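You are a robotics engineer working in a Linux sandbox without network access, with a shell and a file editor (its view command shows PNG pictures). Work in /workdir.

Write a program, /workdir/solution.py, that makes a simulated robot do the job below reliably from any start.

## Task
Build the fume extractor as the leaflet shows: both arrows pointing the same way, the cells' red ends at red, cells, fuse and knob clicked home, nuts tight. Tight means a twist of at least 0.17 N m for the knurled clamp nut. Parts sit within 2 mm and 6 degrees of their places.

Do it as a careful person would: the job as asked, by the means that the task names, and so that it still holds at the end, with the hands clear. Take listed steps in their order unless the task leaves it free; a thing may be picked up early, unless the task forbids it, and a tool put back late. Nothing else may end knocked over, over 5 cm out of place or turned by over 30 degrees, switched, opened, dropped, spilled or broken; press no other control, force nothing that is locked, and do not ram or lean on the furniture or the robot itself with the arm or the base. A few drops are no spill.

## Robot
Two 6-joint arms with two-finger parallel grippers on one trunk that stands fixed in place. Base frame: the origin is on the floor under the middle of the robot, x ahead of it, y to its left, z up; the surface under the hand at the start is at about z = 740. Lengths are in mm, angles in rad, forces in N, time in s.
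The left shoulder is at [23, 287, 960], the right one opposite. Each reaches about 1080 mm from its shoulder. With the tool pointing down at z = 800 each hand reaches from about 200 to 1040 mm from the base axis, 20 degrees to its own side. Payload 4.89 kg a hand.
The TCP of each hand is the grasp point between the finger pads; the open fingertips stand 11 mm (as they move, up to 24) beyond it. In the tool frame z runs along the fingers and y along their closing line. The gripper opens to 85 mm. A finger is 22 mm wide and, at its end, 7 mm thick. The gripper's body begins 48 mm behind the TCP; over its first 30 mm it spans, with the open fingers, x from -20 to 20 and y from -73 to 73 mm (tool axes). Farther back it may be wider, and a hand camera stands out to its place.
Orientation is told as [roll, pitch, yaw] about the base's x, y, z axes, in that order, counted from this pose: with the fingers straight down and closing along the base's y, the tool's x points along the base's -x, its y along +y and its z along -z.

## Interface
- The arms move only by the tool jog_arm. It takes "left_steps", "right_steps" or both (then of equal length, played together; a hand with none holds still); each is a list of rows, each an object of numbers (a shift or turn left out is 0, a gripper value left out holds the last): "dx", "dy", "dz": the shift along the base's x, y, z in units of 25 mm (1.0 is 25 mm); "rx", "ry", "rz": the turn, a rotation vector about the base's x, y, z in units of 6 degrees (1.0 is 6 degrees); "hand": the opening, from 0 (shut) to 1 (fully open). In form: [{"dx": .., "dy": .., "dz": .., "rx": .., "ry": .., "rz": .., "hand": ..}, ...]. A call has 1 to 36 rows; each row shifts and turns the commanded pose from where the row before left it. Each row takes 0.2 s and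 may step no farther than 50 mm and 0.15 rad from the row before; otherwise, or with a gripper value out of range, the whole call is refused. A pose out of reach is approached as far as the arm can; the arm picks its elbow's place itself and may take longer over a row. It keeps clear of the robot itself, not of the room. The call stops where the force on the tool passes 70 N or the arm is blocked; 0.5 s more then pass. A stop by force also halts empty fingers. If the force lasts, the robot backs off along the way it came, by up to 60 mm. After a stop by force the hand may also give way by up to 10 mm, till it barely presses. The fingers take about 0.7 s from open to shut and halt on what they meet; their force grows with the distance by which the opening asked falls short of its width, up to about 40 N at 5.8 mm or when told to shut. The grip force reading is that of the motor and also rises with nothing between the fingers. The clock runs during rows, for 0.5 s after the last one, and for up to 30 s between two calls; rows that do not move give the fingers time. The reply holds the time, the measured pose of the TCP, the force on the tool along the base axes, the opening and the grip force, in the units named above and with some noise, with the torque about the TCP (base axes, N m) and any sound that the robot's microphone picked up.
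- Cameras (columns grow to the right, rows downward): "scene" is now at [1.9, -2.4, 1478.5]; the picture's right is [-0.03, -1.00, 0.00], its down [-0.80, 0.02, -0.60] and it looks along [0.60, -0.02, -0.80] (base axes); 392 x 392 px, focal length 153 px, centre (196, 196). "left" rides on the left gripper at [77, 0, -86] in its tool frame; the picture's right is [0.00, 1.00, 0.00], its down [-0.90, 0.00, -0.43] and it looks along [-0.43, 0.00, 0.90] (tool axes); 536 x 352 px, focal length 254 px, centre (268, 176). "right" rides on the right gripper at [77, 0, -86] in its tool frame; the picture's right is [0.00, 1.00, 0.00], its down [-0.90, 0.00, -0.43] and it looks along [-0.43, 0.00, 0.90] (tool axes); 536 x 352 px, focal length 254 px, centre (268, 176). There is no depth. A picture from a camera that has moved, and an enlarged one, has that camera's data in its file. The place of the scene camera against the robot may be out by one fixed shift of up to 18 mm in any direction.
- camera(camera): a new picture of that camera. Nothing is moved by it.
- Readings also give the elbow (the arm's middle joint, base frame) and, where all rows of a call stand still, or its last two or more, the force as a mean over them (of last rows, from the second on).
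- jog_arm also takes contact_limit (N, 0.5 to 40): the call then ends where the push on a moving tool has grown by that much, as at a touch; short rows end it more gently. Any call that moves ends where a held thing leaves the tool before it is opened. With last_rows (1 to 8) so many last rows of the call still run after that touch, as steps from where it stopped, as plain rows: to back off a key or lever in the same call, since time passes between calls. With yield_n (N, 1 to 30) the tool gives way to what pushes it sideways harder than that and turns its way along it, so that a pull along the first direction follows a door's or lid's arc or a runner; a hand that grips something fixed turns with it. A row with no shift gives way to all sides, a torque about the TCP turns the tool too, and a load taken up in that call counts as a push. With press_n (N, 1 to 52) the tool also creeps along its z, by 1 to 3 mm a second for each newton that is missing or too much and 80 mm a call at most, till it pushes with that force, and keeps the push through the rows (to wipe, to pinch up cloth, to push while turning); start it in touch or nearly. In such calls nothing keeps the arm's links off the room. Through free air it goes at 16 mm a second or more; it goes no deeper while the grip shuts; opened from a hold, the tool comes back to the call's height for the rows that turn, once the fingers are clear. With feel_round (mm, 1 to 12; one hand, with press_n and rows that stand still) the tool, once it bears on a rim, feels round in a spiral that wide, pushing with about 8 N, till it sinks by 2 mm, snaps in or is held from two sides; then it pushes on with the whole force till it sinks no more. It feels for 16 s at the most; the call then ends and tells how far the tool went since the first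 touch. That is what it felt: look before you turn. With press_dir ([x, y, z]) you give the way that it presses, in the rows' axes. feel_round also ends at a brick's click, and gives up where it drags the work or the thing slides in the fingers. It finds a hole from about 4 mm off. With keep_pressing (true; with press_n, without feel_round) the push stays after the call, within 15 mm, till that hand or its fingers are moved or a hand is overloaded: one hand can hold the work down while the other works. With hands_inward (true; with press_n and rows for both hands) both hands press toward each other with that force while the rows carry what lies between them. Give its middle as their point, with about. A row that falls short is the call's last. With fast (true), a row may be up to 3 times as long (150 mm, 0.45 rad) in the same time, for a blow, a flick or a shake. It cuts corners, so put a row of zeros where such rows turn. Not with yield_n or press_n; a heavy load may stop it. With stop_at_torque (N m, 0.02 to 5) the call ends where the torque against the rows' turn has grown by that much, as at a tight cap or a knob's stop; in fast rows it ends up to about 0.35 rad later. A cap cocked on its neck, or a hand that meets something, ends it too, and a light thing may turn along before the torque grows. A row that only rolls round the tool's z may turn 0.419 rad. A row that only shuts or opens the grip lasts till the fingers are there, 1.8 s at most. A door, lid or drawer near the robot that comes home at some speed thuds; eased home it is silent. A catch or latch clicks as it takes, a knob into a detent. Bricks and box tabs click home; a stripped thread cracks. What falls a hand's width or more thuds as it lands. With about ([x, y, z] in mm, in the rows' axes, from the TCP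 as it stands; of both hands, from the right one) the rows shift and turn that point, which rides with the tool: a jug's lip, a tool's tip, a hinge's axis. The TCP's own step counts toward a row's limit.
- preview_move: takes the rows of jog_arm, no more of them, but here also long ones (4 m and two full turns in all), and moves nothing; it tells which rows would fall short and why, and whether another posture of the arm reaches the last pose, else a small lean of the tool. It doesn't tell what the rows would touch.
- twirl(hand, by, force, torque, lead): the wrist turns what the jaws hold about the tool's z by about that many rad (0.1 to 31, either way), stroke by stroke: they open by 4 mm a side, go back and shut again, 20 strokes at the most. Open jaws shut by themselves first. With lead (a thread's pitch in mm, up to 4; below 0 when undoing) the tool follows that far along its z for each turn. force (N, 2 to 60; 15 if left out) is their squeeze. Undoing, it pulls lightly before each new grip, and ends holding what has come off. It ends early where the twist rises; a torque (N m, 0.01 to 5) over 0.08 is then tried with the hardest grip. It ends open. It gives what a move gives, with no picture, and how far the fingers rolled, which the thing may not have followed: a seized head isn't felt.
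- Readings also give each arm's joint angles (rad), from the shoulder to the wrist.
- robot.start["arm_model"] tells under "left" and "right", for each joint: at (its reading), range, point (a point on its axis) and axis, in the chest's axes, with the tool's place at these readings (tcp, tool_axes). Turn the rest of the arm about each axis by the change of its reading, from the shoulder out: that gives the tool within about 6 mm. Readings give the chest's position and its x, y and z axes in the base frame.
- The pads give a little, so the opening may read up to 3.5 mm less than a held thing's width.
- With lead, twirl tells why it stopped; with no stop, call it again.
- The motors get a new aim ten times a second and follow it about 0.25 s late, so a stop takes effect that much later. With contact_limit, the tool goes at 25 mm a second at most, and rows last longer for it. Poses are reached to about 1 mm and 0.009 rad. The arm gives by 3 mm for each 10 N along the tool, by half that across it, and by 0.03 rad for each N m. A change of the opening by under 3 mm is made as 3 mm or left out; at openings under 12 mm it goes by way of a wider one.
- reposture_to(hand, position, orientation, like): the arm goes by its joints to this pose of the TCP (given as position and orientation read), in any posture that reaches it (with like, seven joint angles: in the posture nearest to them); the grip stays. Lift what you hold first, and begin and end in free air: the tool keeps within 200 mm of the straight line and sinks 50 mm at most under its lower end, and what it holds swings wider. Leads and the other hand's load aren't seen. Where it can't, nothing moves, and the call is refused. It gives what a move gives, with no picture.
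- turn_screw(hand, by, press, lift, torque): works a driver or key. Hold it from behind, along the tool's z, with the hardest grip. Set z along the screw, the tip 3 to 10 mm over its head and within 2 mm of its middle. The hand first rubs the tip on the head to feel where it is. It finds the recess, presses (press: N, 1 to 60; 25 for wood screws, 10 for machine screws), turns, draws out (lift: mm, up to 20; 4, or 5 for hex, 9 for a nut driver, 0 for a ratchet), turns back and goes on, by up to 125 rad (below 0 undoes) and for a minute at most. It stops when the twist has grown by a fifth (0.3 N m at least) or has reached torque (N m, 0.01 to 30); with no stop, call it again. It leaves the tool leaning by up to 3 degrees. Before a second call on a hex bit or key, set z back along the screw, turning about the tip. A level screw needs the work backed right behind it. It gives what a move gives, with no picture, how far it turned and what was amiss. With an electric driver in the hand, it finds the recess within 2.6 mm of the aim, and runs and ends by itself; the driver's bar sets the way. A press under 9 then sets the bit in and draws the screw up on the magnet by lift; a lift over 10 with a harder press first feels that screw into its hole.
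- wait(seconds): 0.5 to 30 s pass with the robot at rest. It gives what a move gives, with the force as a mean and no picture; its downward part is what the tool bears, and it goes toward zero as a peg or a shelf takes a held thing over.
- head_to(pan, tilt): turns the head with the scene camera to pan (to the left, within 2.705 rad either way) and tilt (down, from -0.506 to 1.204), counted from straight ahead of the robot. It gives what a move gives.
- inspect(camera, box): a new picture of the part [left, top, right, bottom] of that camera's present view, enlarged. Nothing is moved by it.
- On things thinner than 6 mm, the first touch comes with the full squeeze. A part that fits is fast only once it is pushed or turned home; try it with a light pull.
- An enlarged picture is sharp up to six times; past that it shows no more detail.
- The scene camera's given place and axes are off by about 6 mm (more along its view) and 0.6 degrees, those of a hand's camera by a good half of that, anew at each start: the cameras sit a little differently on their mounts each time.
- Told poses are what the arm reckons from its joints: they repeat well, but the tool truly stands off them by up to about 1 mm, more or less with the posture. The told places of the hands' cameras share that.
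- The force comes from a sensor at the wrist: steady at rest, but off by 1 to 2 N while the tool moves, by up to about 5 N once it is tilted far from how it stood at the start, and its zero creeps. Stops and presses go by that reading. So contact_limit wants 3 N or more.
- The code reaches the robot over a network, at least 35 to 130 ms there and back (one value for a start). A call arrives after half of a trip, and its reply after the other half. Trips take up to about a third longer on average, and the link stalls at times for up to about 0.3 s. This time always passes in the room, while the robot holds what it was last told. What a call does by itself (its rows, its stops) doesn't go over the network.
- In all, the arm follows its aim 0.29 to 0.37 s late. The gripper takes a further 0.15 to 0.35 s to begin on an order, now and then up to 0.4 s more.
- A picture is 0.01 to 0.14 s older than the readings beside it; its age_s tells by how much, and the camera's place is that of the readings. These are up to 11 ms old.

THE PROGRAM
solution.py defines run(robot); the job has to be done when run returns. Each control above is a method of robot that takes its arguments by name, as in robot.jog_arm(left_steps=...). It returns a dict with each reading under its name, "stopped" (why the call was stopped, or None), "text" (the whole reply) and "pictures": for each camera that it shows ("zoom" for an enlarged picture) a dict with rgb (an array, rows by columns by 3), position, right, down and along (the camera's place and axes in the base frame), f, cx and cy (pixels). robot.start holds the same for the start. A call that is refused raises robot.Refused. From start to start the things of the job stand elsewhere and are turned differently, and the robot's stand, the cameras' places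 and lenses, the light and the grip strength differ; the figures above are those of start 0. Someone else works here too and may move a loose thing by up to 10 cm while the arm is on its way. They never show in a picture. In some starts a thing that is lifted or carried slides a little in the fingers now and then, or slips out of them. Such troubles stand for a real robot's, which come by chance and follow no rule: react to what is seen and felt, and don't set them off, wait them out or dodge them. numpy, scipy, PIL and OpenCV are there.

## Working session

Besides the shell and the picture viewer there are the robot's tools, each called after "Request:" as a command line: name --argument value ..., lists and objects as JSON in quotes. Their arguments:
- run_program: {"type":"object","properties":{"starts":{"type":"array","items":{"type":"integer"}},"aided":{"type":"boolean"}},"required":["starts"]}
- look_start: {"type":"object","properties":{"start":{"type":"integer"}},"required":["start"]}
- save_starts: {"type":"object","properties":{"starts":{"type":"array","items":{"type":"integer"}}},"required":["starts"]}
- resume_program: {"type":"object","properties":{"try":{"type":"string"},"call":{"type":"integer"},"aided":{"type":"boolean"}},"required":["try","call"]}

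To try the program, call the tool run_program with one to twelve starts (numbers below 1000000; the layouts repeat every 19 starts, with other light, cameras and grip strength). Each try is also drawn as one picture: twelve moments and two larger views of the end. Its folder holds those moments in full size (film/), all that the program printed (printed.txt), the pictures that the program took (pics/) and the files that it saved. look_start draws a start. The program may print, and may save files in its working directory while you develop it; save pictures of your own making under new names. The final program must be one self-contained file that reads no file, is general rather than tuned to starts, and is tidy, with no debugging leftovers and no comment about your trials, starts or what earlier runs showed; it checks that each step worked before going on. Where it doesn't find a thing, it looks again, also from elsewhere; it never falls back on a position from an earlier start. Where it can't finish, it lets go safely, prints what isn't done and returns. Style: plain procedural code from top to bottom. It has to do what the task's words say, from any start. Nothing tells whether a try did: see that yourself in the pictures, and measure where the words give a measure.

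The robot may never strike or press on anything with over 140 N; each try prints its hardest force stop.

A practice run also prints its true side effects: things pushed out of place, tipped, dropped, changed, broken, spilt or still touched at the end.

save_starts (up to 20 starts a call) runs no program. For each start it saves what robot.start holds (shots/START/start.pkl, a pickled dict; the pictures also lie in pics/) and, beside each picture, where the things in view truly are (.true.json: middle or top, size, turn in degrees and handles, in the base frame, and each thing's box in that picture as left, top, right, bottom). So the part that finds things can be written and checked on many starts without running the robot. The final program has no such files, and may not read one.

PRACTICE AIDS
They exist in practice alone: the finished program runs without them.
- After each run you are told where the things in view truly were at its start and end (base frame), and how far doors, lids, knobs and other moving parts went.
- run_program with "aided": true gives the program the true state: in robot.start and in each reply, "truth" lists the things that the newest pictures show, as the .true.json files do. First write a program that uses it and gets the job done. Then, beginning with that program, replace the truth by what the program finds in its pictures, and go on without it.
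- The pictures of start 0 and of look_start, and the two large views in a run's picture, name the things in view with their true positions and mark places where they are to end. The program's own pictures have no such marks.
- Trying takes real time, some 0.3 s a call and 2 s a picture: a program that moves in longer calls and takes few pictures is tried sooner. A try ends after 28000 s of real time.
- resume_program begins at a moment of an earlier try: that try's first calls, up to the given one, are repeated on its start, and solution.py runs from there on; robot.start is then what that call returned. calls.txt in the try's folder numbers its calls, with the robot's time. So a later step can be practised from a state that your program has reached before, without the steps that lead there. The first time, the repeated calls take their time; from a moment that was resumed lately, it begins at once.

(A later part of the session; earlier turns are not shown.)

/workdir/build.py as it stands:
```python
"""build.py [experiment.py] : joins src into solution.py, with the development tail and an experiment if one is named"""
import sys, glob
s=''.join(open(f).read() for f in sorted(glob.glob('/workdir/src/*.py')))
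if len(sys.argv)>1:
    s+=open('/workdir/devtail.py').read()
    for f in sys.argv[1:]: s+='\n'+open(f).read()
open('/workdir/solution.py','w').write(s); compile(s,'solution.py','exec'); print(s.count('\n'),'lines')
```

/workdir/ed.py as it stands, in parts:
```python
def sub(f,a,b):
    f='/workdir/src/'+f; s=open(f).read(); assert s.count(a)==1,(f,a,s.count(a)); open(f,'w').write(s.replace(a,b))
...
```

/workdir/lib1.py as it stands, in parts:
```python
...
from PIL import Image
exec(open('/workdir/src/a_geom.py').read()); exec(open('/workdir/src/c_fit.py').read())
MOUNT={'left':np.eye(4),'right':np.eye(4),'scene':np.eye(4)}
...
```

```bash
cd /workdir && cat src/h_jobs.py; cat devtail.py x0.py x6.py x8.py; cat lg.sh
```

```text
# ---------------------------------------------------------------- building a part in

def step(name, kind, seat, entry, rest=0.0, shorts=(0,), force=0):
    """seat: the part's place in the housing's axes. entry: how high above it the part first meets its guides.
    rest: how high it sits before it is fastened. shorts: how far above the seat it may be let go. force: what clicks it home."""
    return SimpleNamespace(name=name, kind=kind, seat=seat, entry=entry, rest=rest, shorts=shorts, force=force,
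                           fast=False, pushes=0)


def slot_step(name, kind, slot):
    return step(name, kind, shift(DUCT_X, SLOTS[slot][0], 34), 61, shorts=range(0, 30 if kind.thick else 7))


STEPS = [slot_step("fan", FAN, 1), slot_step("dust filter", DUST, 4), slot_step("pleated filter", PLEATED, 3),
         slot_step("carbon filter", CARBON, 2), slot_step("outlet guard", GUARD, 0), slot_step("inlet guard", GUARD, 5),
         step("inner cell", CELL, shift(*HOLDERS[0], 17) @ shift(y=0.7), 15, 7, range(0, 7, 2), 16),
         step("outer cell", CELL, shift(*HOLDERS[1], 17) @ shift(y=0.7), 15, 7, range(0, 7, 2), 16),
         step("fuse", FUSE, shift(*SOCKET, 25.6), 6.5, 1.2, range(3), 26),
         step("knob", KNOB, shift(*SHAFT, 25.2), 10.1, 1, range(3), 16),
         step("cover", COVER, shift(DUCT_X, 0, 65.3), 8.5),
         step("near nut", NUT, shift(*STUDS[0], 69.3), 5, 3.8), step("far nut", NUT, shift(*STUDS[1], 69.3), 5, 3.8)]
TIGHT = 0.24


def height_over(seat):
    middle = S.held.kind.middle
    return carry(inv(S.housing) @ held_pose(), middle)[2] - carry(seat, middle)[2]


def line_up(seat, height):
    """Brings the held part to a height above its seat, and corrects by sight till it stands right over it."""
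    hand, hull = S.held.hand, S.held.kind.model.hull
    for _ in range(4):
        goal = S.housing @ shift(z=height) @ seat @ S.held.G
        if move(hand, shift(z=4) @ goal, stride=10) or move(hand, goal, stride=4, rest=3):
            return False
        if not check_housing() or not check_hold():
            return False
        error = carry(inv(S.housing) @ held_pose(), hull) - carry(shift(z=height) @ seat, hull)
        if np.abs(error[:, :2]).max() < 0.4 and np.abs(error[:, 2]).max() < 1.2:
            break
    return True


def sink(seat, entry, lowest):
    """Lowers the held part into its guides till it meets something or has come down to the lowest height."""
    hand = S.held.hand
    for height, stride, limit in ((entry - 6, 1, 4), (lowest + 5, 4, 8), (lowest, 1, 4)):
        way_down = height_over(seat) - max(height, lowest)
        if way_down > 0.5 and move(hand, shift(z=-way_down) @ tool(hand), stride=stride, contact_limit=limit):
            break
    return height_over(seat)


def coaxial(G):
    """Whether a nut held this way turns about its own axis with the wrist."""
    return angle(G[:3, 2], -Z) < 4 and np.linalg.norm((G @ [0, 0, fingertip(23) - 5, 1])[:2]) < 1.2


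def put_in(part, job):
    """Carries the held part to its seat, fastens it if the hold allows, and lets go. Tells whether it got in."""
    held, hand = S.held, S.held.hand
    shorts = [*job.shorts, job.shorts[-1] + 1]
    put = best_reach(obstacles(), hand, variants(job.kind, S.housing @ job.seat), held, shorts)
    if put.cost == np.inf or not travel(hand, shift(z=job.entry + 16) @ put.P @ held.G, rest=2):
        return False
    if not check_housing() or not check_hold() or (job.kind is NUT and not coaxial(held.G)):
        return False
    near = [P for P in variants(job.kind, S.housing @ job.seat) if np.linalg.norm(difference(inv(P) @ held_pose())[3:]) < 0.6]
    put = best_reach(obstacles(), hand, near, held, shorts)
    if put.cost == np.inf:
        return False
    seat, lowest, clicks = inv(S.housing) @ put.P, put.short or -2, S.clicks
    for attempt in range(3):
        if not line_up(seat, job.entry + 3):
            return False
        height = sink(seat, job.entry, lowest)
        if height > job.entry - 3 > job.rest and attempt and grips(hand, held.width):
            call("jog_arm", **{hand + "_steps": [STILL] * 3}, press_n=6, press_dir=[0, 0, -1], feel_round=2)
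            press(hand, ())
            height = sink(seat, job.entry, lowest)
        if not grips(hand, held.width):
            return False
        if height < max(job.rest, put.short) + 2.5:
            break
        move(hand, shift(z=job.entry + 7 - height) @ tool(hand), stride=6)
    else:
        return False
    if job.kind is NUT:
        job.fast = screw_down(hand)
    elif S.clicks > clicks:
        job.fast = True
    elif job.force and put.short == 0 and angle(tool(hand)[:3, 2], -Z) < 32:
        job.fast = press(hand, (job.force, 26))
    part.T, job.pushes = S.housing @ seat, 0
    let_go(put.wide if job.kind is not NUT else opening(hand))
    return True


def bring(part, job):
    """Takes the part and builds it in, or else leaves it lying better. Tells whether there was any way to take it."""
    holds = [way for way in job.kind.holds if job.kind is not NUT or coaxial(way.G)]
    poses = variants(job.kind, levelled(job.kind, part.T))
    plan = best_plan(part, poses, variants(job.kind, S.housing @ job.seat), job.shorts, holds)
    if plan is None:
        return rearrange(part)
    job.fast = False
    if not (take(part, plan) and put_in(part, job)):
        part.failed.append(plan.way)
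        if S.held is not None:
            put_down(part)
    return True


def screw_down(hand):
    """Twirls the nut under the fingers. Tells whether it got tight."""
    for _ in range(4):
        stopped = call("twirl", hand=hand, by=24, torque=TIGHT, lead=0.8)["stopped"]
        if stopped:
            return "rose to the torque" in stopped
    return False


def fasten(part, job):
    """Comes back to a part that sits in its guides: screws a nut down, and pushes any other home with the shut fingers."""
    hand, room = S.working, obstacles(part)
    if job.kind is NUT:
        way, poses = NUT.holds[0], variants(NUT, S.housing @ shift(z=misfit(part, job)[1]) @ job.seat)
    else:
        top = np.r_[carry(part.T, job.kind.middle)[:2], carry(part.T, job.kind.model.hull)[:, 2].max()]
        way, poses = PUSH, [frame(top, S.housing[:3, :3]) @ spin for spin in spins(Z, 8)]
    reach = best_reach(room, hand, poses, way, range(2))
    if reach.cost == np.inf or not approach(hand, reach.P @ way.G @ shift(z=-BACK if job.kind is NUT else -6), reach.wide):
        return
    if job.kind is NUT:
        job.fast = close_in(hand, reach.P @ way.G, way, reach.wide) and screw_down(hand)
    else:
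        move(hand, tool(hand) @ shift(z=12), stride=1, contact_limit=4)
        press(hand, (job.force, 26, 36) if job.force else (8,))
        job.fast = True
    move(hand, tool(hand) @ shift(z=-BACK), stride=7)


def misfit(part, job):
    """How far the part is off its seat: sideways, upward, and in degrees."""
    kind, T = job.kind, inv(S.housing) @ part.T
    offset = carry(T, kind.middle) - carry(job.seat, kind.middle)
    if kind.round_about is not None:
        tilt = angle(T[:3, :3] @ kind.round_about, job.seat[:3, :3] @ kind.round_about)
    else:
        tilt = np.degrees(min(np.linalg.norm(difference(inv(job.seat) @ V)[3:]) for V in variants(kind, T)))
    return np.hypot(offset[0], offset[1]), offset[2], tilt


def build_in(job):
    """Goes on from whatever it sees till a part sits fast in the seat. Tells whether it does."""
    searches = 0
    for _ in range(24):
        parts = [part for part in loose_parts() if part.kind is job.kind]
        if any(part.T is None for part in parts) and searches < 6:
            searches += 1
            survey(job.kind)
        parts = [part for part in parts if part.T is not None]
        if not parts and searches == 6:
            return False
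        part = min(parts, key=lambda part: misfit(part, job)[0] + 15 * len(part.failed), default=None)
        if part is None or not study(part, 0.55 if searches < 3 else 0.4):
            continue
        if misfit(part, job)[0] < 10:
            check_housing()
        sideways, up, tilt = misfit(part, job)
        if sideways < 5 and up < 1.5 and tilt < 5 and (job.fast or not job.rest):
            part.built = True
            return True
        if sideways < 5 and tilt < 15 and up < max(job.rest + 2.5, job.entry - 6) and job.pushes < 3:
            job.pushes += 1
            fasten(part, job)
        elif not bring(part, job) or (part.T is not None and misfit(part, job)[0] > 5 and len(part.failed) % 4 == 3):
            lose(part, part.T)
    return False


def run(robot):
    wake(robot)
    if not get_ready():
        print("Not done: nothing is built, for the housing was not found.")
        return
    S.parts = [SimpleNamespace(kind=job.kind, T=None, last=None, worth=0.0, built=False, failed=[]) for job in STEPS]
    left = list(STEPS)
    while left and build_in(left[0]):
        left.pop(0)
    park(S.working)
    print("Not done: " + ", ".join(job.name for job in left) + "." if left else "The fume extractor is built.")

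# ======== development tail (not part of the final program)
import json as _json, os as _os, time as _time, pickle as _pickle, glob as _glob
from PIL import Image as _Image
np.set_printoptions(suppress=True, precision=2, linewidth=220)
_log = open('log.txt', 'w'); _N = SimpleNamespace(calls=0, pics=0, t0=_time.time())
def log(*a):
    print(f"[{S.now['time']:6.1f} c{_N.calls}]", *a, file=_log, flush=True)
def say(*a):
    log(*a); print(*a)
def d6(T): return difference(T) * [1, 1, 1, 57.3, 57.3, 57.3]
def brief(h, o):
    extra = [l for l in o['text'].split('\n') if l and not l.startswith(('left_', 'right_', 'time', 'chest', 'head', 'truth'))]
    p = carry(inv(S.housing), tool(h)[:3, 3]) if getattr(S, 'housing', None) is not None else 0
    extra = [l.split('; the commanded')[0] for l in extra if 'joints allow' not in l]
    return f"{h[0]} p={np.round(p,1)} o={np.degrees(o[h+'_orientation']).round(1)} F={o[h+'_contact_force']} M={o[h+'_ft_torque']} w={o[h+'_opening']} g={o[h+'_grip_force']} {' | '.join(extra)}"
_call = call
def call(name, **a):
    o = _call(name, **a); _N.calls += 1
    if 'left_position' in o:
        h = a.get('hand') or ('left' if 'left_steps' in a else 'right' if 'right_steps' in a else S.working or 'left')
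        opts = {k: (np.round(v, 2).tolist() if k == 'press_dir' else v) for k, v in a.items() if not k.endswith('steps') and k != 'hand'}
        log('  ', name, len(a.get(h + '_steps', [])), opts or '', brief(h, o))
    if name=='twirl': log('TWIRL',{k:v for k,v in o.items() if not k.startswith(('left_','right_','chest','head','pictures','text','truth'))})
    return o
def overlay(view, items, others=(), s=1.5):
    im = cv2.resize(np.ascontiguousarray(view.rgb).astype(np.uint8), None, fx=s, fy=s, interpolation=cv2.INTER_CUBIC)
    for k, (m, T) in enumerate(items):
        for u in project(view, carry(T, m.points[edges_in_view(m, T, view, others)])):
            cv2.circle(im, (int((u[0] * s - 0.5) * 16), int((u[1] * s - 0.5) * 16)), 12, [(0, 255, 0), (0, 255, 255), (255, 0, 255)][k % 3], -1, cv2.LINE_AA, 4)
    return im
def show(tag, views, items, others=()):
    _N.pics += 1
    name = f"o{_N.pics:03d}_{tag.replace(' ', '_')}.jpg"
    if views: _Image.fromarray(np.hstack([overlay(v, items, others) for v in views[:3]])).save(name, quality=88)
    return name

def layout(): return int(_os.getcwd().split('start')[-1].split('_')[0])
KINDS={'fan':FAN,'dust':DUST,'pleated':PLEATED,'carbon':CARBON,'guard':GUARD,'cell':CELL,'fuse':FUSE,'knob':KNOB,'cover':COVER,'nut':NUT}
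_settle=settle
def settle(kind,T,views,others,*a,**k):
    r=_settle(kind,T,views,others,*a,**k)
    if not getattr(_N,'quiet',0): log('settle',kind.name,f'w {r.worth:.2f} sup {r.support:.2f} col {r.colour:.2f} n {r.count} moved',d6(inv(T)@r.T),show(kind.name,views,[(kind.model,r.T)],others))
    return r
_rec=recognise
def recognise(kind,poses,views,others,*a,**k):
    _N.quiet=1; t=_time.time(); rs=_rec(kind,poses,views,others,*a,**k); _N.quiet=0; r=best_of(rs)
    if len(views)==1: return rs
    log('recognise',kind.name,len(views),f'w {r.worth:.2f} sup {r.support:.2f} col {r.colour:.2f} n {r.count} at',carry(inv(S.board)@r.T,kind.middle),'up',r.T[2,:3],f'{_time.time()-t:.1f}s',show('r_'+kind.name,views,[(kind.model,r.T)],others)); return rs
_rest=resting
def resting(kind,T,view,room):
    _N.quiet=1; r=_rest(kind,T,view,room); _N.quiet=0; r.kind=kind; r.view=view; return r
_best=best_of
def best_of(f):
    r=_best(f)
    if hasattr(r,'kind'): log('seek',r.kind.name,f'w {r.worth:.2f} sup {r.support:.2f} col {r.colour:.2f} n {r.count} at',carry(inv(S.board)@r.T,r.kind.middle),'up',r.T[2,:3],show('s_'+r.kind.name,[r.view],[(r.kind.model,r.T)],things()) if r.worth>0.3 else '')
    return r
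_hs=housing_in
def housing_in(v,*a):
    r=_hs(v,*a); log('housing',v.camera,round(r.support,2),d6(inv(S.housing)@r.T)); return r
_bp=best_plan
def best_plan(part,*a,**k):
    t=_time.time(); p=_bp(part,*a,**k)
    log('plan',part.kind.name,f'{_time.time()-t:.1f}s',p and f'cost {p.cost:.1f} {p.hand} hold {([w is p.way for w in part.kind.holds]+[True]).index(True)}/{len(part.kind.holds)} take {p.take.cost:.1f} short {p.take.short} wide {p.take.wide}'); return p
_ch=check_hold
def check_hold():
    G=S.held.G; r=_ch(); log('hold',r,'change in tool',d6(inv(S.held.G)@G)); return r
_mf=misfit
def _trace(name,arg=lambda *a:'',loud=lambda r:False):
    f=globals()[name]
    def g(*a,**k):
        log('>>',name,arg(*a)); r=f(*a,**k); log('<<',name,r)
        if loud(r): _N.notes.append(f"{name}({arg(*a)})")
        if name=='survey' and sum(n.startswith('survey') for n in _N.notes)>getattr(_N,'most',6): raise SystemError('too many surveys')
        return r
    globals()[name]=g
_N.notes=[]; _pn=lambda p,*a:p.kind.name; _bad=lambda r:r is False; _any=lambda r:True
_trace('survey',lambda k:k.name,_any); _trace('study',_pn,_bad); _trace('take',_pn,_bad); _trace('put_in',_pn,_bad); _trace('put_down',_pn,_any); _trace('rearrange',_pn,_any)
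_trace('shove',_pn,_any); _trace('fasten',_pn,_any); _trace('line_up'); _trace('sink'); _trace('press'); _trace('screw_down')
_bi=build_in
def build_in(job):
    log('=======',job.name); before=[id(p) for p in S.parts if p.built]; r=_bi(job)
    new=[p for p in S.parts if p.built and id(p) not in before]
    log('======= done',job.name,r,new and np.round(_mf(new[0],job),2))
    _pickle.dump(dict(S={k:v for k,v in vars(S).items() if k not in('robot','parts')},parts=[{**vars(p),'kind':[n for n,k in KINDS.items() if k is p.kind][0],'failed':[]} for p in S.parts],MOUNT=MOUNT,start={k:v for k,v in S.robot.start.items()},calls=_N.calls),open(f'state{[j is job for j in STEPS].index(True)+1}.pkl','wb'))
    return r
_run=run
def run(robot):
    try: _run(robot)
    finally: print('t',round(S.now['time']),'real',round(_time.time()-_N.t0),'notes',' '.join(_N.notes))

# practice: let go of chosen parts on the way, to try the recovery
_rng = np.random.default_rng(layout()); _N.budget = None; _N.drops = set(); _N.most = 12
_call2 = call
def call(name, **a):
    if name == 'jog_arm' and _N.budget is not None and S.held is not None:
        key = S.held.hand + '_steps'; rows = a.get(key)
        if rows and ('contact_limit' in a or _N.budget < len(rows)):
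            k = 0 if 'contact_limit' in a else _N.budget; _N.budget = None
            rows = [dict(r) for r in rows[:k + 2]] if 'contact_limit' not in a else [dict(STILL)]
            rows[max(0, len(rows) - 2)]['hand'] = min(1.0, (S.held.width + 16) / 85)
            _call2('jog_arm', **{key: rows}); o = _call2('jog_arm', **{key: [{'hand': 0.0}]})
            log('DROPPED', S.held.kind.name); _N.notes.append('DROP(' + S.held.kind.name + ')')
            return {**o, 'stopped': 'dropped'}
        if rows: _N.budget -= len(rows)
    return _call2(name, **a)
_put_in2 = put_in
def put_in(part, job):
    k = [j is job for j in STEPS].index(True)
    if k in _N.drops: _N.drops.discard(k); _N.budget = int(_rng.integers(1, 15))
    r = _put_in2(part, job); _N.budget = None
    return r
def practise(robot, drops, todo=range(13)):
    import cProfile
    pr = cProfile.Profile(); pr.enable()
    wake(robot); _N.drops = set(drops)
    try:
        if not get_ready(): return
        S.parts = [SimpleNamespace(kind=job.kind, T=None, last=None, worth=0.0, built=False, failed=[]) for job in STEPS]
        print('FAILED', next((STEPS[k].name for k in todo if not build_in(STEPS[k])), None))
        park(S.working)
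    finally:
        pr.disable(); pr.dump_stats('prof.out')
        print('t', round(S.now['time']), 'real', round(_time.time() - _N.t0), 'cpu', round(_time.process_time()), 'notes', ' '.join(n for n in _N.notes if not n.startswith(('fasten', 'put_down'))))
def run(robot):
    drops = set(_rng.choice(6, 2, replace=False).tolist()) | {int(_rng.choice([6, 7])), int(_rng.choice([8, 9])), 10, int(_rng.choice([11, 12]))}
    print('drops', sorted(drops)); practise(robot, drops)
#!/bin/bash
# lg.sh run from to  [all]
if [ -z "$4" ]; then F='jog_arm|housing|seek|settle'; else F='housing (left|right)|seek'; fi
awk "/$2/{p=1} p{print} p&&/$3/{exit}" runs/$1/log.txt | grep -v -E "$F" | sed -e 's/stopped in row/STOP row/; s/: the force on the tool changed by as much as was asked//; s/ M=\[[^]]*\]//; s/ (left hand)//; s/ (right hand)//; s/contact_limit/cl/; s/, .press_dir.: \[0, 0, -1\]//' | cut -c1-${W:-190}
```

```bash
cd /workdir && python3 build.py && cat > unused.py <<'E'
import ast,collections,re
s=open('solution.py').read(); t=ast.parse(s)
loads=collections.Counter(n.id for n in ast.walk(t) if isinstance(n,ast.Name) and isinstance(n.ctx,ast.Load))
defs=[]
for n in t.body:
    if isinstance(n,ast.FunctionDef): defs.append(n.name)
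    elif isinstance(n,ast.Assign): defs+=[m.id for x in n.targets for m in ast.walk(x) if isinstance(m,ast.Name)]
    elif isinstance(n,(ast.Import,ast.ImportFrom)): defs+=[a.asname or a.name for a in n.names]
print('unused',[d for d in defs if not loads[d]])
print('dups',[d for d,c in collections.Counter(defs).items() if c>1])
for f in ast.walk(t):
    if isinstance(f,ast.FunctionDef):
        L={n.id for n in ast.walk(f) if isinstance(n,ast.Name) and isinstance(n.ctx,ast.Load)}
        St={n.id for n in ast.walk(f) if isinstance(n,ast.Name) and isinstance(n.ctx,ast.Store)}|{a.arg for a in f.args.args}
        u=[x for x in St-L if x!='_']
        if u: print(f.name,'unused locals',u)
att=collections.Counter(n.attr for n in ast.walk(t) if isinstance(n,ast.Attribute) and isinstance(n.ctx,ast.Load))
for n in ast.walk(t):
    if isinstance(n,ast.Call) and getattr(n.func,'id','')=='SimpleNamespace':
        for k in n.keywords:
            if not att[k.arg]: print('unused field',k.arg,n.lineno)
print('long lines',[(i+1,len(l)) for i,l in enumerate(s.splitlines()) if len(l)>130])
print([c for c in re.findall(r'"(\w+)": \(',s) if s.count('"%s"'%c)<2])
E
python3 unused.py; head -c 600 solution.py; ls runs | tail -20
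```

```text
1755 lines
unused []
dups []
recognise unused locals ['score']
biggest_blob unused locals ['labels']
long lines [(181, 131), (255, 132), (935, 134), (1133, 134), (1175, 138), (1445, 133), (1500, 138), (1549, 133)]
[]
import functools
import itertools
from types import SimpleNamespace

import cv2
import numpy as np
from scipy.optimize import least_squares
from scipy.spatial import ConvexHull
from scipy.spatial.distance import cdist
from scipy.spatial.transform import Rotation

X, Y, Z = np.eye(3)
TABLE = 740.0
S = SimpleNamespace()  # the robot, its last readings, and what is known of the scene
MOUNT = {}  # for each camera, how it truly sits against its told pose


# ---------------------------------------------------------------- poses (4 x 4, mm)

def frame(p=(0, 0, 0), R=None):
    T = np.eye(4)
    T[:017_start42
017_start44
017_start49
017_start52
018_start39
018_start41
018_start43
018_start45
018_start46
018_start47
019_start45
020_start41
021_start45
022_start48
022_start50
022_start51
022_start53
022_start54
022_start55
023_start50
```

```bash
cd /workdir && for s in 48 50 51 53 54 55; do echo "== $s"; cat runs/022_start$s/printed.txt | cut -c1-900; done; for s in 40 42 44 49 52 38; do echo "== $s"; cat runs/017_start$s/printed.txt | cut -c1-900; done; df -h /workdir | tail -1; du -sh runs
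```

```text
== 48
drops [0, 2, 7, 9, 10, 12]
FAILED None
t 2999 real 4172 cpu 1427 notes survey(fan) rearrange(fan) DROP(fan) put_in(fan) study(fan) survey(fan) rearrange(fan) DROP(pleated filter) put_in(pleated filter) study(pleated filter) survey(pleated filter) rearrange(pleated filter) study(pleated filter) survey(pleated filter) study(pleated filter) survey(pleated filter) study(pleated filter) survey(pleated filter) DROP(cell) put_in(cell) DROP(knob) put_in(knob) DROP(cover) put_in(cover) DROP(nut) put_in(nut)
== 50
drops [3, 4, 7, 9, 10, 12]
FAILED far nut
t 2292 real 3635 cpu 918 notes survey(fan) DROP(carbon filter) put_in(carbon filter) DROP(wire guard) put_in(wire guard) study(wire guard) survey(wire guard) DROP(cell) put_in(cell) take(fuse) rearrange(fuse) rearrange(fuse) DROP(knob) put_in(knob) DROP(cover) put_in(cover) take(nut) study(nut) survey(nut) DROP(nut) put_in(nut) study(nut) survey(nut) study(nut) survey(nut) study(nut) survey(nut) study(nut) survey(nut) study(nut) survey(nut) take(nut) rearrange(nut) survey(nut) study(nut)
== 51
drops [1, 5, 6, 8, 10, 11]
FAILED None
t 1740 real 2655 cpu 354 notes survey(fan) DROP(dust filter) put_in(dust filter) DROP(wire guard) put_in(wire guard) DROP(cell) put_in(cell) DROP(fuse) put_in(fuse) DROP(cover) put_in(cover) DROP(nut) put_in(nut) study(nut) survey(nut) rearrange(nut) rearrange(nut) rearrange(nut)
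== 53
drops [0, 3, 7, 9, 10, 11]
FAILED pleated filter
t 3792 real 5527 cpu 2793 notes survey(fan) DROP(fan) put_in(fan) study(fan) survey(fan) take(fan) rearrange(fan) take(fan) rearrange(fan) survey(fan) take(fan) rearrange(fan) rearrange(fan) study(pleated filter) study(pleated filter) study(pleated filter) study(pleated filter) study(pleated filter) survey(pleated filter) study(pleated filter) study(pleated filter) study(pleated filter) survey(pleated filter) study(pleated filter) study(pleated filter) study(pleated filter) study(pleated filter) survey(pleated filter) study(pleated filter) study(pleated filter) study(pleated filter) study(pleated filter) survey(pleated filter) study(pleated filter) study(pleated filter) study(pleated filter) study(pleated filter) survey(pleated filter) study(pleated filter) study(pleated filter) study(pleated filter) study(pleated filter) survey(pleated filter)
== 54
drops [1, 5, 7, 9, 10, 11]
FAILED None
t 2294 real 3189 cpu 677 notes survey(fan) DROP(dust filter) put_in(dust filter) study(dust filter) survey(dust filter) rearrange(dust filter) study(dust filter) study(dust filter) survey(dust filter) survey(dust filter) DROP(wire guard) put_in(wire guard) DROP(cell) put_in(cell) DROP(knob) put_in(knob) study(knob) survey(knob) rearrange(knob) rearrange(cover) DROP(cover) put_in(cover) DROP(nut) put_in(nut)
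== 55
drops [4, 5, 7, 8, 10, 11]
FAILED None
t 1723 real 2660 cpu 395 notes survey(fan) DROP(wire guard) put_in(wire guard) DROP(wire guard) put_in(wire guard) study(wire guard) survey(wire guard) DROP(cell) put_in(cell) rearrange(fuse) DROP(fuse) put_in(fuse) take(fuse) study(knob) survey(knob) DROP(cover) put_in(cover) put_in(nut)
== 40
The fume extractor is built.
t 1394 real 2579 notes survey(fan) put_down(fan) rearrange(fan) fasten(cell) put_down(fuse) rearrange(fuse) fasten(fuse)
== 42
The fume extractor is built.
t 1914 real 3639 notes survey(fan) put_in(wire guard) put_down(wire guard) survey(wire guard) study(wire guard) survey(wire guard) study(wire guard) survey(wire guard) study(wire guard) survey(wire guard) take(wire guard) take(wire guard) survey(wire guard) fasten(cell) put_down(fuse) rearrange(fuse) fasten(fuse) fasten(knob) put_down(nut) rearrange(nut) put_in(nut) put_down(nut)
== 44
The fume extractor is built.
t 1352 real 2557 notes survey(fan) fasten(cell) fasten(fuse) fasten(knob)
== 49
The fume extractor is built.
t 1426 real 2706 notes survey(fan) put_down(fan) rearrange(fan) fasten(cell) fasten(fuse) put_down(nut) rearrange(nut) put_down(nut) rearrange(nut)
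== 52
The fume extractor is built.
t 1528 real 2894 notes survey(fan) put_in(cell) put_down(cell) survey(cell) fasten(cell) put_down(fuse) rearrange(fuse) fasten(fuse)
== 38
The fume extractor is built.
t 1615 real 3073 notes survey(fan) put_down(fan) rearrange(fan) fasten(cell) take(nut) put_down(nut) rearrange(nut) put_down(nut) rearrange(nut) study(nut) survey(nut) put_down(nut) rearrange(nut)
/dev/vda        252G  8.9G   73G  11% /
7.4G	runs
```

```bash
cd /workdir && cp -r src src_old6 && cat > /tmp/e1.py <<'E'
exec(open('/workdir/ed.py').read())
sub('a_geom.py','import functools\n','''"""Builds the fume extractor in the leaflet's order.

The hands' cameras are trued on the housing. Each part is found by fitting its model to pictures, taken with a hold
that suits its seat, measured in the fingers, lowered by feel, fastened, and looked at again before the next one."""

import functools
''') if False else None
E
cat ed.py; sed -n '181p;255p;935p;1133p;1175p;1445p;1500p;1549p' solution.py
```

```text
def sub(f,a,b):
    f='/workdir/src/'+f; s=open(f).read(); assert s.count(a)==1,(f,a,s.count(a)); open(f,'w').write(s.replace(a,b))
def between(f,a,b,new):
    f='/workdir/src/'+f; s=open(f).read(); i=s.index(a); j=s.index(b,i) if b else len(s); open(f,'w').write(s[:i]+new+s[j:])
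              box(-4.6, 4.6, -12, 12, 23.6, 32) + (*SOCKET, 0), np.r_[rod(3, 23.6, 34.5, *SHAFT, 16), ring(2.3, 35.3, *SHAFT, 16)]]
    return SimpleNamespace(pads=shape(both_sides(pads), spacing=1.0), blind=shape([], plain=both_sides(fingers + links) + body[:1]),
    rough = match(pads, [("black", *skin(pads.corners[0])), ("black", *skin(pads.corners[1]))], tool(hand), [view], 1.2, (6, 6, 6))[1]
    known = silhouette(view, [*alike, (LEAFLET, S.board), *view.blinds]) | (cv2.dilate(np.uint8(cloth_in(view)), np.ones((5, 5))) > 0)
    """One view tells little of distance: slides the pose along the line of sight till the part rests on something, and rates it there."""
    rough = max((match(kind.model, kind.paint, T, views, 1.2, (8, 0, 8), others, pads[:3, :3]) for T in slid), key=lambda r: r[0])[1]
            if ((moved[:, 2] < floor[map_cell(moved)]).any() or (floor[map_cell(moved.mean(0))] < floor[map_cell(foot)] - 2 and not drawn)
    """Turns over or moves a part that cannot be built in from where it lies, or else its neighbour. Tells whether it found a way."""
```

```bash
cd /workdir && W=170 ./lg.sh 022_start48 'DROPPED pleated' '======= done pleated' | grep -v inspect | head -90
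```

```text
[ 663.1 c295] DROPPED pleated filter
[ 663.1 c295] << put_in False
[ 663.1 c295] >> put_down pleated filter
[ 666.7 c298] << put_down None
[ 666.7 c298] >> study pleated filter
[ 673.1 c302] recognise pleated filter 2 w 0.04 sup 0.31 col 0.13 n 627 at [39.46 41.8  98.21] up [-0.2  -0.08  0.98] 0.7s o097_r_pleated_filter.jpg
[ 673.1 c302] recognise pleated filter 2 w 0.17 sup 0.36 col 0.48 n 508 at [69.37 48.36 93.21] up [-0.19 -0.02  0.98] 4.1s o098_r_pleated_filter.jpg
[ 673.1 c302] recognise pleated filter 2 w 0.25 sup 0.40 col 0.63 n 602 at [ 79.13  62.35 106.38] up [ 0.37  0.65 -0.67] 27.2s o099_r_pleated_filter.jpg
[ 673.1 c302] << study False
[ 673.1 c302] >> survey pleated filter
[ 795.8 c355] << survey None
[ 795.8 c355] >> study pleated filter
[ 819.5 c359] recognise pleated filter 2 w 0.88 sup 0.92 col 0.96 n 788 at [ 14.21 126.46  15.16] up [-0.    0.93 -0.36] 0.7s o132_r_pleated_filter.jpg
[ 819.5 c359] recognise pleated filter 2 w 0.91 sup 0.92 col 0.99 n 788 at [ 14.21 126.46  15.16] up [0.   0.93 0.36] 2.9s o133_r_pleated_filter.jpg
[ 819.5 c359] << study True
[ 819.5 c359] plan pleated filter 0.1s None
[ 819.5 c359] >> rearrange pleated filter
[ 819.5 c359] plan pleated filter 0.1s None
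[ 819.5 c359] plan pleated filter 0.2s None
[ 819.5 c359] plan pleated filter 1.2s cost 67.6 right hold 6/6 take 14.7 short 0 wide 68
[ 819.5 c359] >> take pleated filter
[ 841.3 c367] << take True
[ 841.3 c367] >> put_down pleated filter
[ 856.3 c374] << put_down None
[ 856.3 c374] << rearrange True
[ 856.3 c374] >> study pleated filter
[ 869.6 c379] recognise pleated filter 2 w 0.20 sup 0.34 col 0.61 n 532 at [119.38 161.25  38.96] up [-0.99 -0.03 -0.13] 0.6s o136_r_pleated_filter.jpg
[ 869.6 c379] recognise pleated filter 2 w 0.38 sup 0.52 col 0.73 n 403 at [126.91 166.43  69.74] up [-1.   -0.02 -0.03] 2.4s o137_r_pleated_filter.jpg
[ 869.6 c379] recognise pleated filter 2 w 0.79 sup 0.82 col 0.96 n 453 at [150.68 159.98   2.77] up [ 0.53  0.85 -0.  ] 10.8s o138_r_pleated_filter.jpg
[ 890.1 c383] recognise pleated filter 2 w 0.48 sup 0.52 col 0.93 n 407 at [147.4  158.27  17.98] up [ 0.8  -0.6  -0.01] 0.6s o140_r_pleated_filter.jpg
[ 890.1 c383] recognise pleated filter 2 w 0.56 sup 0.59 col 0.95 n 375 at [153.09 157.37  -2.19] up [ 0.76 -0.63  0.14] 2.8s o141_r_pleated_filter.jpg
[ 890.1 c383] recognise pleated filter 2 w 0.92 sup 0.92 col 1.00 n 659 at [138.73 159.82   9.99] up [ 0.   -0.84 -0.54] 10.3s o142_r_pleated_filter.jpg
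[ 890.1 c383] << study True
[ 890.1 c383] plan pleated filter 0.4s cost 95.5 left hold 5/6 take 6.0 short 0 wide 72
[ 890.1 c383] >> take pleated filter
[ 917.5 c390] << take True
[ 917.5 c390] >> put_in pleated filter
[ 924.4 c396] hold True change in tool [ 0.12  0.13 -0.22 -0.21 -1.3   0.09]
[ 924.4 c396] >> line_up 
[ 928.8 c401] hold True change in tool [ 0.05  0.07 -0.05  0.02 -0.03  0.06]
[ 932.6 c406] hold True change in tool [ 0.02 -0.01 -0.01  0.09  0.01 -0.03]
[ 936.5 c411] hold True change in tool [-0.06  0.02  0.12 -0.03 -0.02 -0.04]
[ 940.6 c416] hold True change in tool [-0.01  0.01 -0.01  0.02  0.01  0.09]
[ 940.6 c416] << line_up True
[ 940.6 c416] >> sink 
[ 948.5 c419] << sink 21.280732858978695
[ 951.1 c421] << put_in True
[ 951.1 c421] >> study pleated filter
[ 960.4 c426] recognise pleated filter 2 w 0.50 sup 0.85 col 0.59 n 326 at [31.45 20.25 32.95] up [-0.01 -0.04  1.  ] 0.6s o155_r_pleated_filter.jpg
[ 960.4 c426] recognise pleated filter 2 w 0.50 sup 0.84 col 0.59 n 326 at [31.45 20.25 32.95] up [-0.01 -0.04  1.  ] 4.0s o156_r_pleated_filter.jpg
[ 960.4 c426] recognise pleated filter 2 w 0.51 sup 0.85 col 0.59 n 326 at [31.4  20.26 32.95] up [-0.01 -0.04  1.  ] 19.2s o157_r_pleated_filter.jpg
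[ 960.4 c426] << study False
[ 960.4 c426] >> survey pleated filter
[1149.6 c494] << survey None
[1149.6 c494] >> study pleated filter
[1178.7 c498] recognise pleated filter 2 w 0.17 sup 0.23 col 0.74 n 658 at [-155.82  185.94   36.71] up [0.25 0.97 0.01] 0.5s o196_r_pleated_filter.jpg
[1178.7 c498] recognise pleated filter 2 w 0.27 sup 0.33 col 0.83 n 372 at [-121.67  206.54   84.84] up [ 0.12 -0.29  0.95] 2.5s o197_r_pleated_filter.jpg
[1178.7 c498] recognise pleated filter 2 w 0.33 sup 0.41 col 0.80 n 271 at [-124.37  210.64   92.03] up [-0.68 -0.63  0.36] 11.6s o198_r_pleated_filter.jpg
[1178.7 c498] << study False
[1178.7 c498] >> survey pleated filter
[1375.3 c568] << survey None
[1375.3 c568] >> study pleated filter
[1407.5 c572] recognise pleated filter 2 w 0.23 sup 0.27 col 0.86 n 743 at [-162.72  178.95   58.13] up [ 0.15  0.98 -0.12] 0.6s o235_r_pleated_filter.jpg
[1407.5 c572] recognise pleated filter 2 w 0.29 sup 0.45 col 0.64 n 599 at [-157.97  182.58   41.67] up [ 0.15 -0.01  0.99] 2.8s o236_r_pleated_filter.jpg
[1407.5 c572] recognise pleated filter 2 w 0.39 sup 0.39 col 1.00 n 463 at [-168.83  171.88    7.15] up [ 0.73  0.42 -0.54] 15.5s o237_r_pleated_filter.jpg
[1432.3 c576] recognise pleated filter 2 w 0.12 sup 0.33 col 0.35 n 683 at [-111.16  189.34   45.67] up [-0.47  0.74 -0.48] 0.7s o239_r_pleated_filter.jpg
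[1432.3 c576] recognise pleated filter 2 w 0.26 sup 0.33 col 0.80 n 665 at [-111.83  186.82   55.18] up [-0.44  0.74 -0.51] 2.6s o240_r_pleated_filter.jpg
[1432.3 c576] recognise pleated filter 2 w 0.41 sup 0.54 col 0.76 n 559 at [-149.83  184.28   57.78] up [ 0.99 -0.12  0.12] 8.5s o241_r_pleated_filter.jpg
[1432.3 c576] << study False
[1432.3 c576] >> survey pleated filter
[1804.1 c680] >> study pleated filter
[1834.2 c684] recognise pleated filter 2 w 0.16 sup 0.27 col 0.58 n 525 at [43.52 50.64 48.27] up [ 0.7  -0.55 -0.45] 0.9s o289_r_pleated_filter.jpg
[1834.2 c684] recognise pleated filter 2 w 0.26 sup 0.38 col 0.69 n 693 at [32.34 45.22 62.73] up [-0.29  0.96  0.  ] 6.0s o290_r_pleated_filter.jpg
[1834.2 c684] recognise pleated filter 2 w 0.49 sup 0.78 col 0.62 n 290 at [32.61 24.56 34.49] up [-0.    0.11  0.99] 16.8s o291_r_pleated_filter.jpg
[1861.4 c688] recognise pleated filter 2 w 0.47 sup 0.81 col 0.57 n 342 at [32.32 22.07 34.63] up [-0.01  0.02  1.  ] 1.0s o293_r_pleated_filter.jpg
[1861.4 c688] recognise pleated filter 2 w 0.47 sup 0.81 col 0.57 n 342 at [32.32 22.07 34.63] up [-0.01  0.02  1.  ] 5.6s o294_r_pleated_filter.jpg
[1861.4 c688] recognise pleated filter 2 w 0.59 sup 0.81 col 0.73 n 342 at [32.32 22.07 34.63] up [1.   0.02 0.01] 17.9s o295_r_pleated_filter.jpg
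[1861.4 c688] << study True
[1861.4 c688] << survey None
[1861.4 c688] >> study pleated filter
[1888.2 c692] recognise pleated filter 2 w 0.57 sup 0.86 col 0.66 n 314 at [32.51 19.93 34.75] up [ 1.   -0.04  0.01] 1.3s o297_r_pleated_filter.jpg
[1888.2 c692] recognise pleated filter 2 w 0.57 sup 0.86 col 0.66 n 314 at [32.51 19.93 34.75] up [ 1.   -0.04  0.01] 4.6s o298_r_pleated_filter.jpg
[1888.2 c692] recognise pleated filter 2 w 0.57 sup 0.86 col 0.66 n 314 at [32.51 19.93 34.75] up [ 1.   -0.04  0.01] 18.7s o299_r_pleated_filter.jpg
[1888.2 c692] << study True
[1888.2 c693] ======= done pleated filter True [1.67 0.79 2.42]
```

```bash
cd /workdir && W=170 ./lg.sh 022_start54 'DROPPED dust' '======= done dust' | grep -v inspect | head -80
```

```text
[ 198.2 c122] DROPPED dust filter
[ 198.2 c122] << put_in False
[ 198.2 c122] >> put_down dust filter
[ 201.6 c125] << put_down None
[ 201.6 c125] >> study dust filter
[ 207.8 c129] recognise dust filter 2 w 0.00 sup 0.28 col 0.00 n 642 at [34.69 55.63 93.03] up [-0.03  0.08  1.  ] 1.4s o041_r_dust_filter.jpg
[ 207.8 c129] recognise dust filter 2 w 0.00 sup 0.31 col 0.00 n 683 at [26.77 43.72 69.93] up [0.07 0.98 0.18] 6.4s o042_r_dust_filter.jpg
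[ 207.8 c129] recognise dust filter 2 w 0.00 sup 0.47 col 0.00 n 239 at [63.79 36.69 33.99] up [ 1.    0.06 -0.  ] 23.5s o043_r_dust_filter.jpg
[ 207.8 c129] << study False
[ 207.8 c129] >> survey dust filter
[ 297.8 c179] << survey None
[ 297.8 c179] >> study dust filter
[ 313.2 c183] recognise dust filter 2 w 0.79 sup 0.82 col 0.96 n 671 at [-45.18 124.2   12.78] up [0.   0.95 0.32] 0.6s o071_r_dust_filter.jpg
[ 313.2 c183] recognise dust filter 2 w 0.79 sup 0.83 col 0.96 n 671 at [-45.18 124.2   12.78] up [0.   0.95 0.32] 4.5s o072_r_dust_filter.jpg
[ 313.2 c183] << study True
[ 313.2 c183] plan dust filter 1.8s None
[ 313.2 c183] >> rearrange dust filter
[ 313.2 c183] plan dust filter 0.3s None
[ 313.2 c183] plan dust filter 0.4s None
[ 313.2 c183] plan dust filter 2.1s None
[ 313.2 c183] plan dust filter 1.1s cost 26.0 left hold 6/6 take 3.5 short 0 wide 72
[ 313.2 c183] >> take dust filter
[ 335.4 c191] << take True
[ 335.4 c191] >> put_down dust filter
[ 350.2 c199] << put_down None
[ 350.2 c199] << rearrange True
[ 350.2 c199] >> study dust filter
[ 362.1 c204] recognise dust filter 2 w 0.56 sup 0.83 col 0.67 n 776 at [-288.95 -101.53   -7.08] up [ 0.  1. -0.] 0.9s o075_r_dust_filter.jpg
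[ 362.1 c204] recognise dust filter 2 w 0.62 sup 0.83 col 0.75 n 776 at [-288.95 -101.53   -7.08] up [0. 1. 0.] 4.0s o076_r_dust_filter.jpg
[ 362.1 c204] << study True
[ 362.1 c204] plan dust filter 0.9s cost 103.2 right hold 4/6 take 8.4 short 0 wide 72
[ 362.1 c204] >> take dust filter
[ 382.1 c213] << take True
[ 382.1 c213] >> put_in dust filter
[ 389.7 c219] hold True change in tool [-0.3   0.17 -0.61  0.1   0.42  0.12]
[ 389.7 c219] >> line_up 
[ 393.9 c224] hold True change in tool [-0.03  0.05  0.01  0.05  0.01  0.03]
[ 397.5 c229] hold True change in tool [ 0.11  0.07 -0.2   0.03 -0.04  0.05]
[ 401.2 c234] hold True change in tool [-0.03 -0.    0.09  0.06 -0.05 -0.  ]
[ 401.2 c234] << line_up True
[ 401.2 c234] >> sink 
[ 409.3 c237] << sink 20.934038736957177
[ 412.0 c239] << put_in True
[ 412.0 c239] >> study dust filter
[ 419.1 c244] recognise dust filter 2 w 0.39 sup 0.82 col 0.48 n 467 at [31.19 46.01 35.23] up [ 0.   -0.02  1.  ] 0.8s o087_r_dust_filter.jpg
[ 419.1 c244] recognise dust filter 2 w 0.50 sup 0.77 col 0.64 n 444 at [32.36 45.21 35.61] up [0.02 0.   1.  ] 6.1s o088_r_dust_filter.jpg
[ 419.1 c244] recognise dust filter 2 w 0.50 sup 0.77 col 0.64 n 444 at [32.36 45.21 35.61] up [0.02 0.   1.  ] 20.9s o089_r_dust_filter.jpg
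[ 419.1 c244] << study False
[ 419.1 c244] >> survey dust filter
[ 588.8 c321] >> study dust filter
[ 604.4 c325] recognise dust filter 2 w 0.05 sup 0.38 col 0.14 n 633 at [27.76 12.37 64.45] up [-0.17  0.98  0.  ] 1.3s o118_r_dust_filter.jpg
[ 604.4 c325] recognise dust filter 2 w 0.64 sup 0.79 col 0.81 n 349 at [31.65 44.54 34.43] up [ 0.01 -0.04  1.  ] 5.3s o119_r_dust_filter.jpg
[ 614.7 c329] recognise dust filter 2 w 0.45 sup 0.81 col 0.55 n 473 at [31.35 46.2  35.01] up [-0.01  0.02  1.  ] 0.7s o121_r_dust_filter.jpg
[ 614.7 c329] recognise dust filter 2 w 0.45 sup 0.81 col 0.55 n 469 at [31.35 46.22 34.97] up [-0.01  0.02  1.  ] 5.1s o122_r_dust_filter.jpg
[ 614.7 c329] recognise dust filter 2 w 0.45 sup 0.81 col 0.55 n 468 at [31.35 46.21 35.  ] up [-0.01  0.02  1.  ] 19.9s o123_r_dust_filter.jpg
[ 614.7 c329] << study False
[ 614.7 c329] << survey None
[ 614.7 c329] >> survey dust filter
[ 783.0 c406] >> study dust filter
[ 798.0 c410] recognise dust filter 2 w 0.66 sup 0.77 col 0.86 n 317 at [32.33 45.58 34.65] up [ 0. -0. -1.] 0.5s o152_r_dust_filter.jpg
[ 798.0 c410] recognise dust filter 2 w 0.70 sup 0.82 col 0.85 n 325 at [31.09 46.15 34.79] up [-0.   -0.02 -1.  ] 5.1s o153_r_dust_filter.jpg
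[ 807.6 c414] recognise dust filter 2 w 0.60 sup 0.87 col 0.69 n 428 at [31.33 46.37 34.58] up [-0.01 -0.02 -1.  ] 0.5s o155_r_dust_filter.jpg
[ 807.6 c414] recognise dust filter 2 w 0.60 sup 0.87 col 0.69 n 428 at [31.33 46.38 34.56] up [-0.01 -0.02 -1.  ] 2.5s o156_r_dust_filter.jpg
[ 807.6 c414] recognise dust filter 2 w 0.60 sup 0.87 col 0.69 n 428 at [31.32 46.37 34.57] up [-0.01 -0.02 -1.  ] 12.2s o157_r_dust_filter.jpg
[ 807.6 c414] << study True
[ 807.6 c414] << survey None
[ 807.6 c414] >> study dust filter
[ 828.4 c418] recognise dust filter 2 w 0.59 sup 0.88 col 0.67 n 424 at [31.22 46.39 34.64] up [-0.   -0.02 -1.  ] 0.5s o159_r_dust_filter.jpg
[ 828.4 c418] recognise dust filter 2 w 0.60 sup 0.82 col 0.73 n 386 at [31.55 44.65 34.32] up [ 0.01  0.04 -1.  ] 2.4s o160_r_dust_filter.jpg
[ 828.4 c418] recognise dust filter 2 w 0.59 sup 0.88 col 0.67 n 424 at [31.22 46.39 34.63] up [-0.   -0.02 -1.  ] 11.6s o161_r_dust_filter.jpg
[ 828.4 c418] << study True
[ 828.4 c419] ======= done dust filter True [ 1.46 -0.28  1.34]
```

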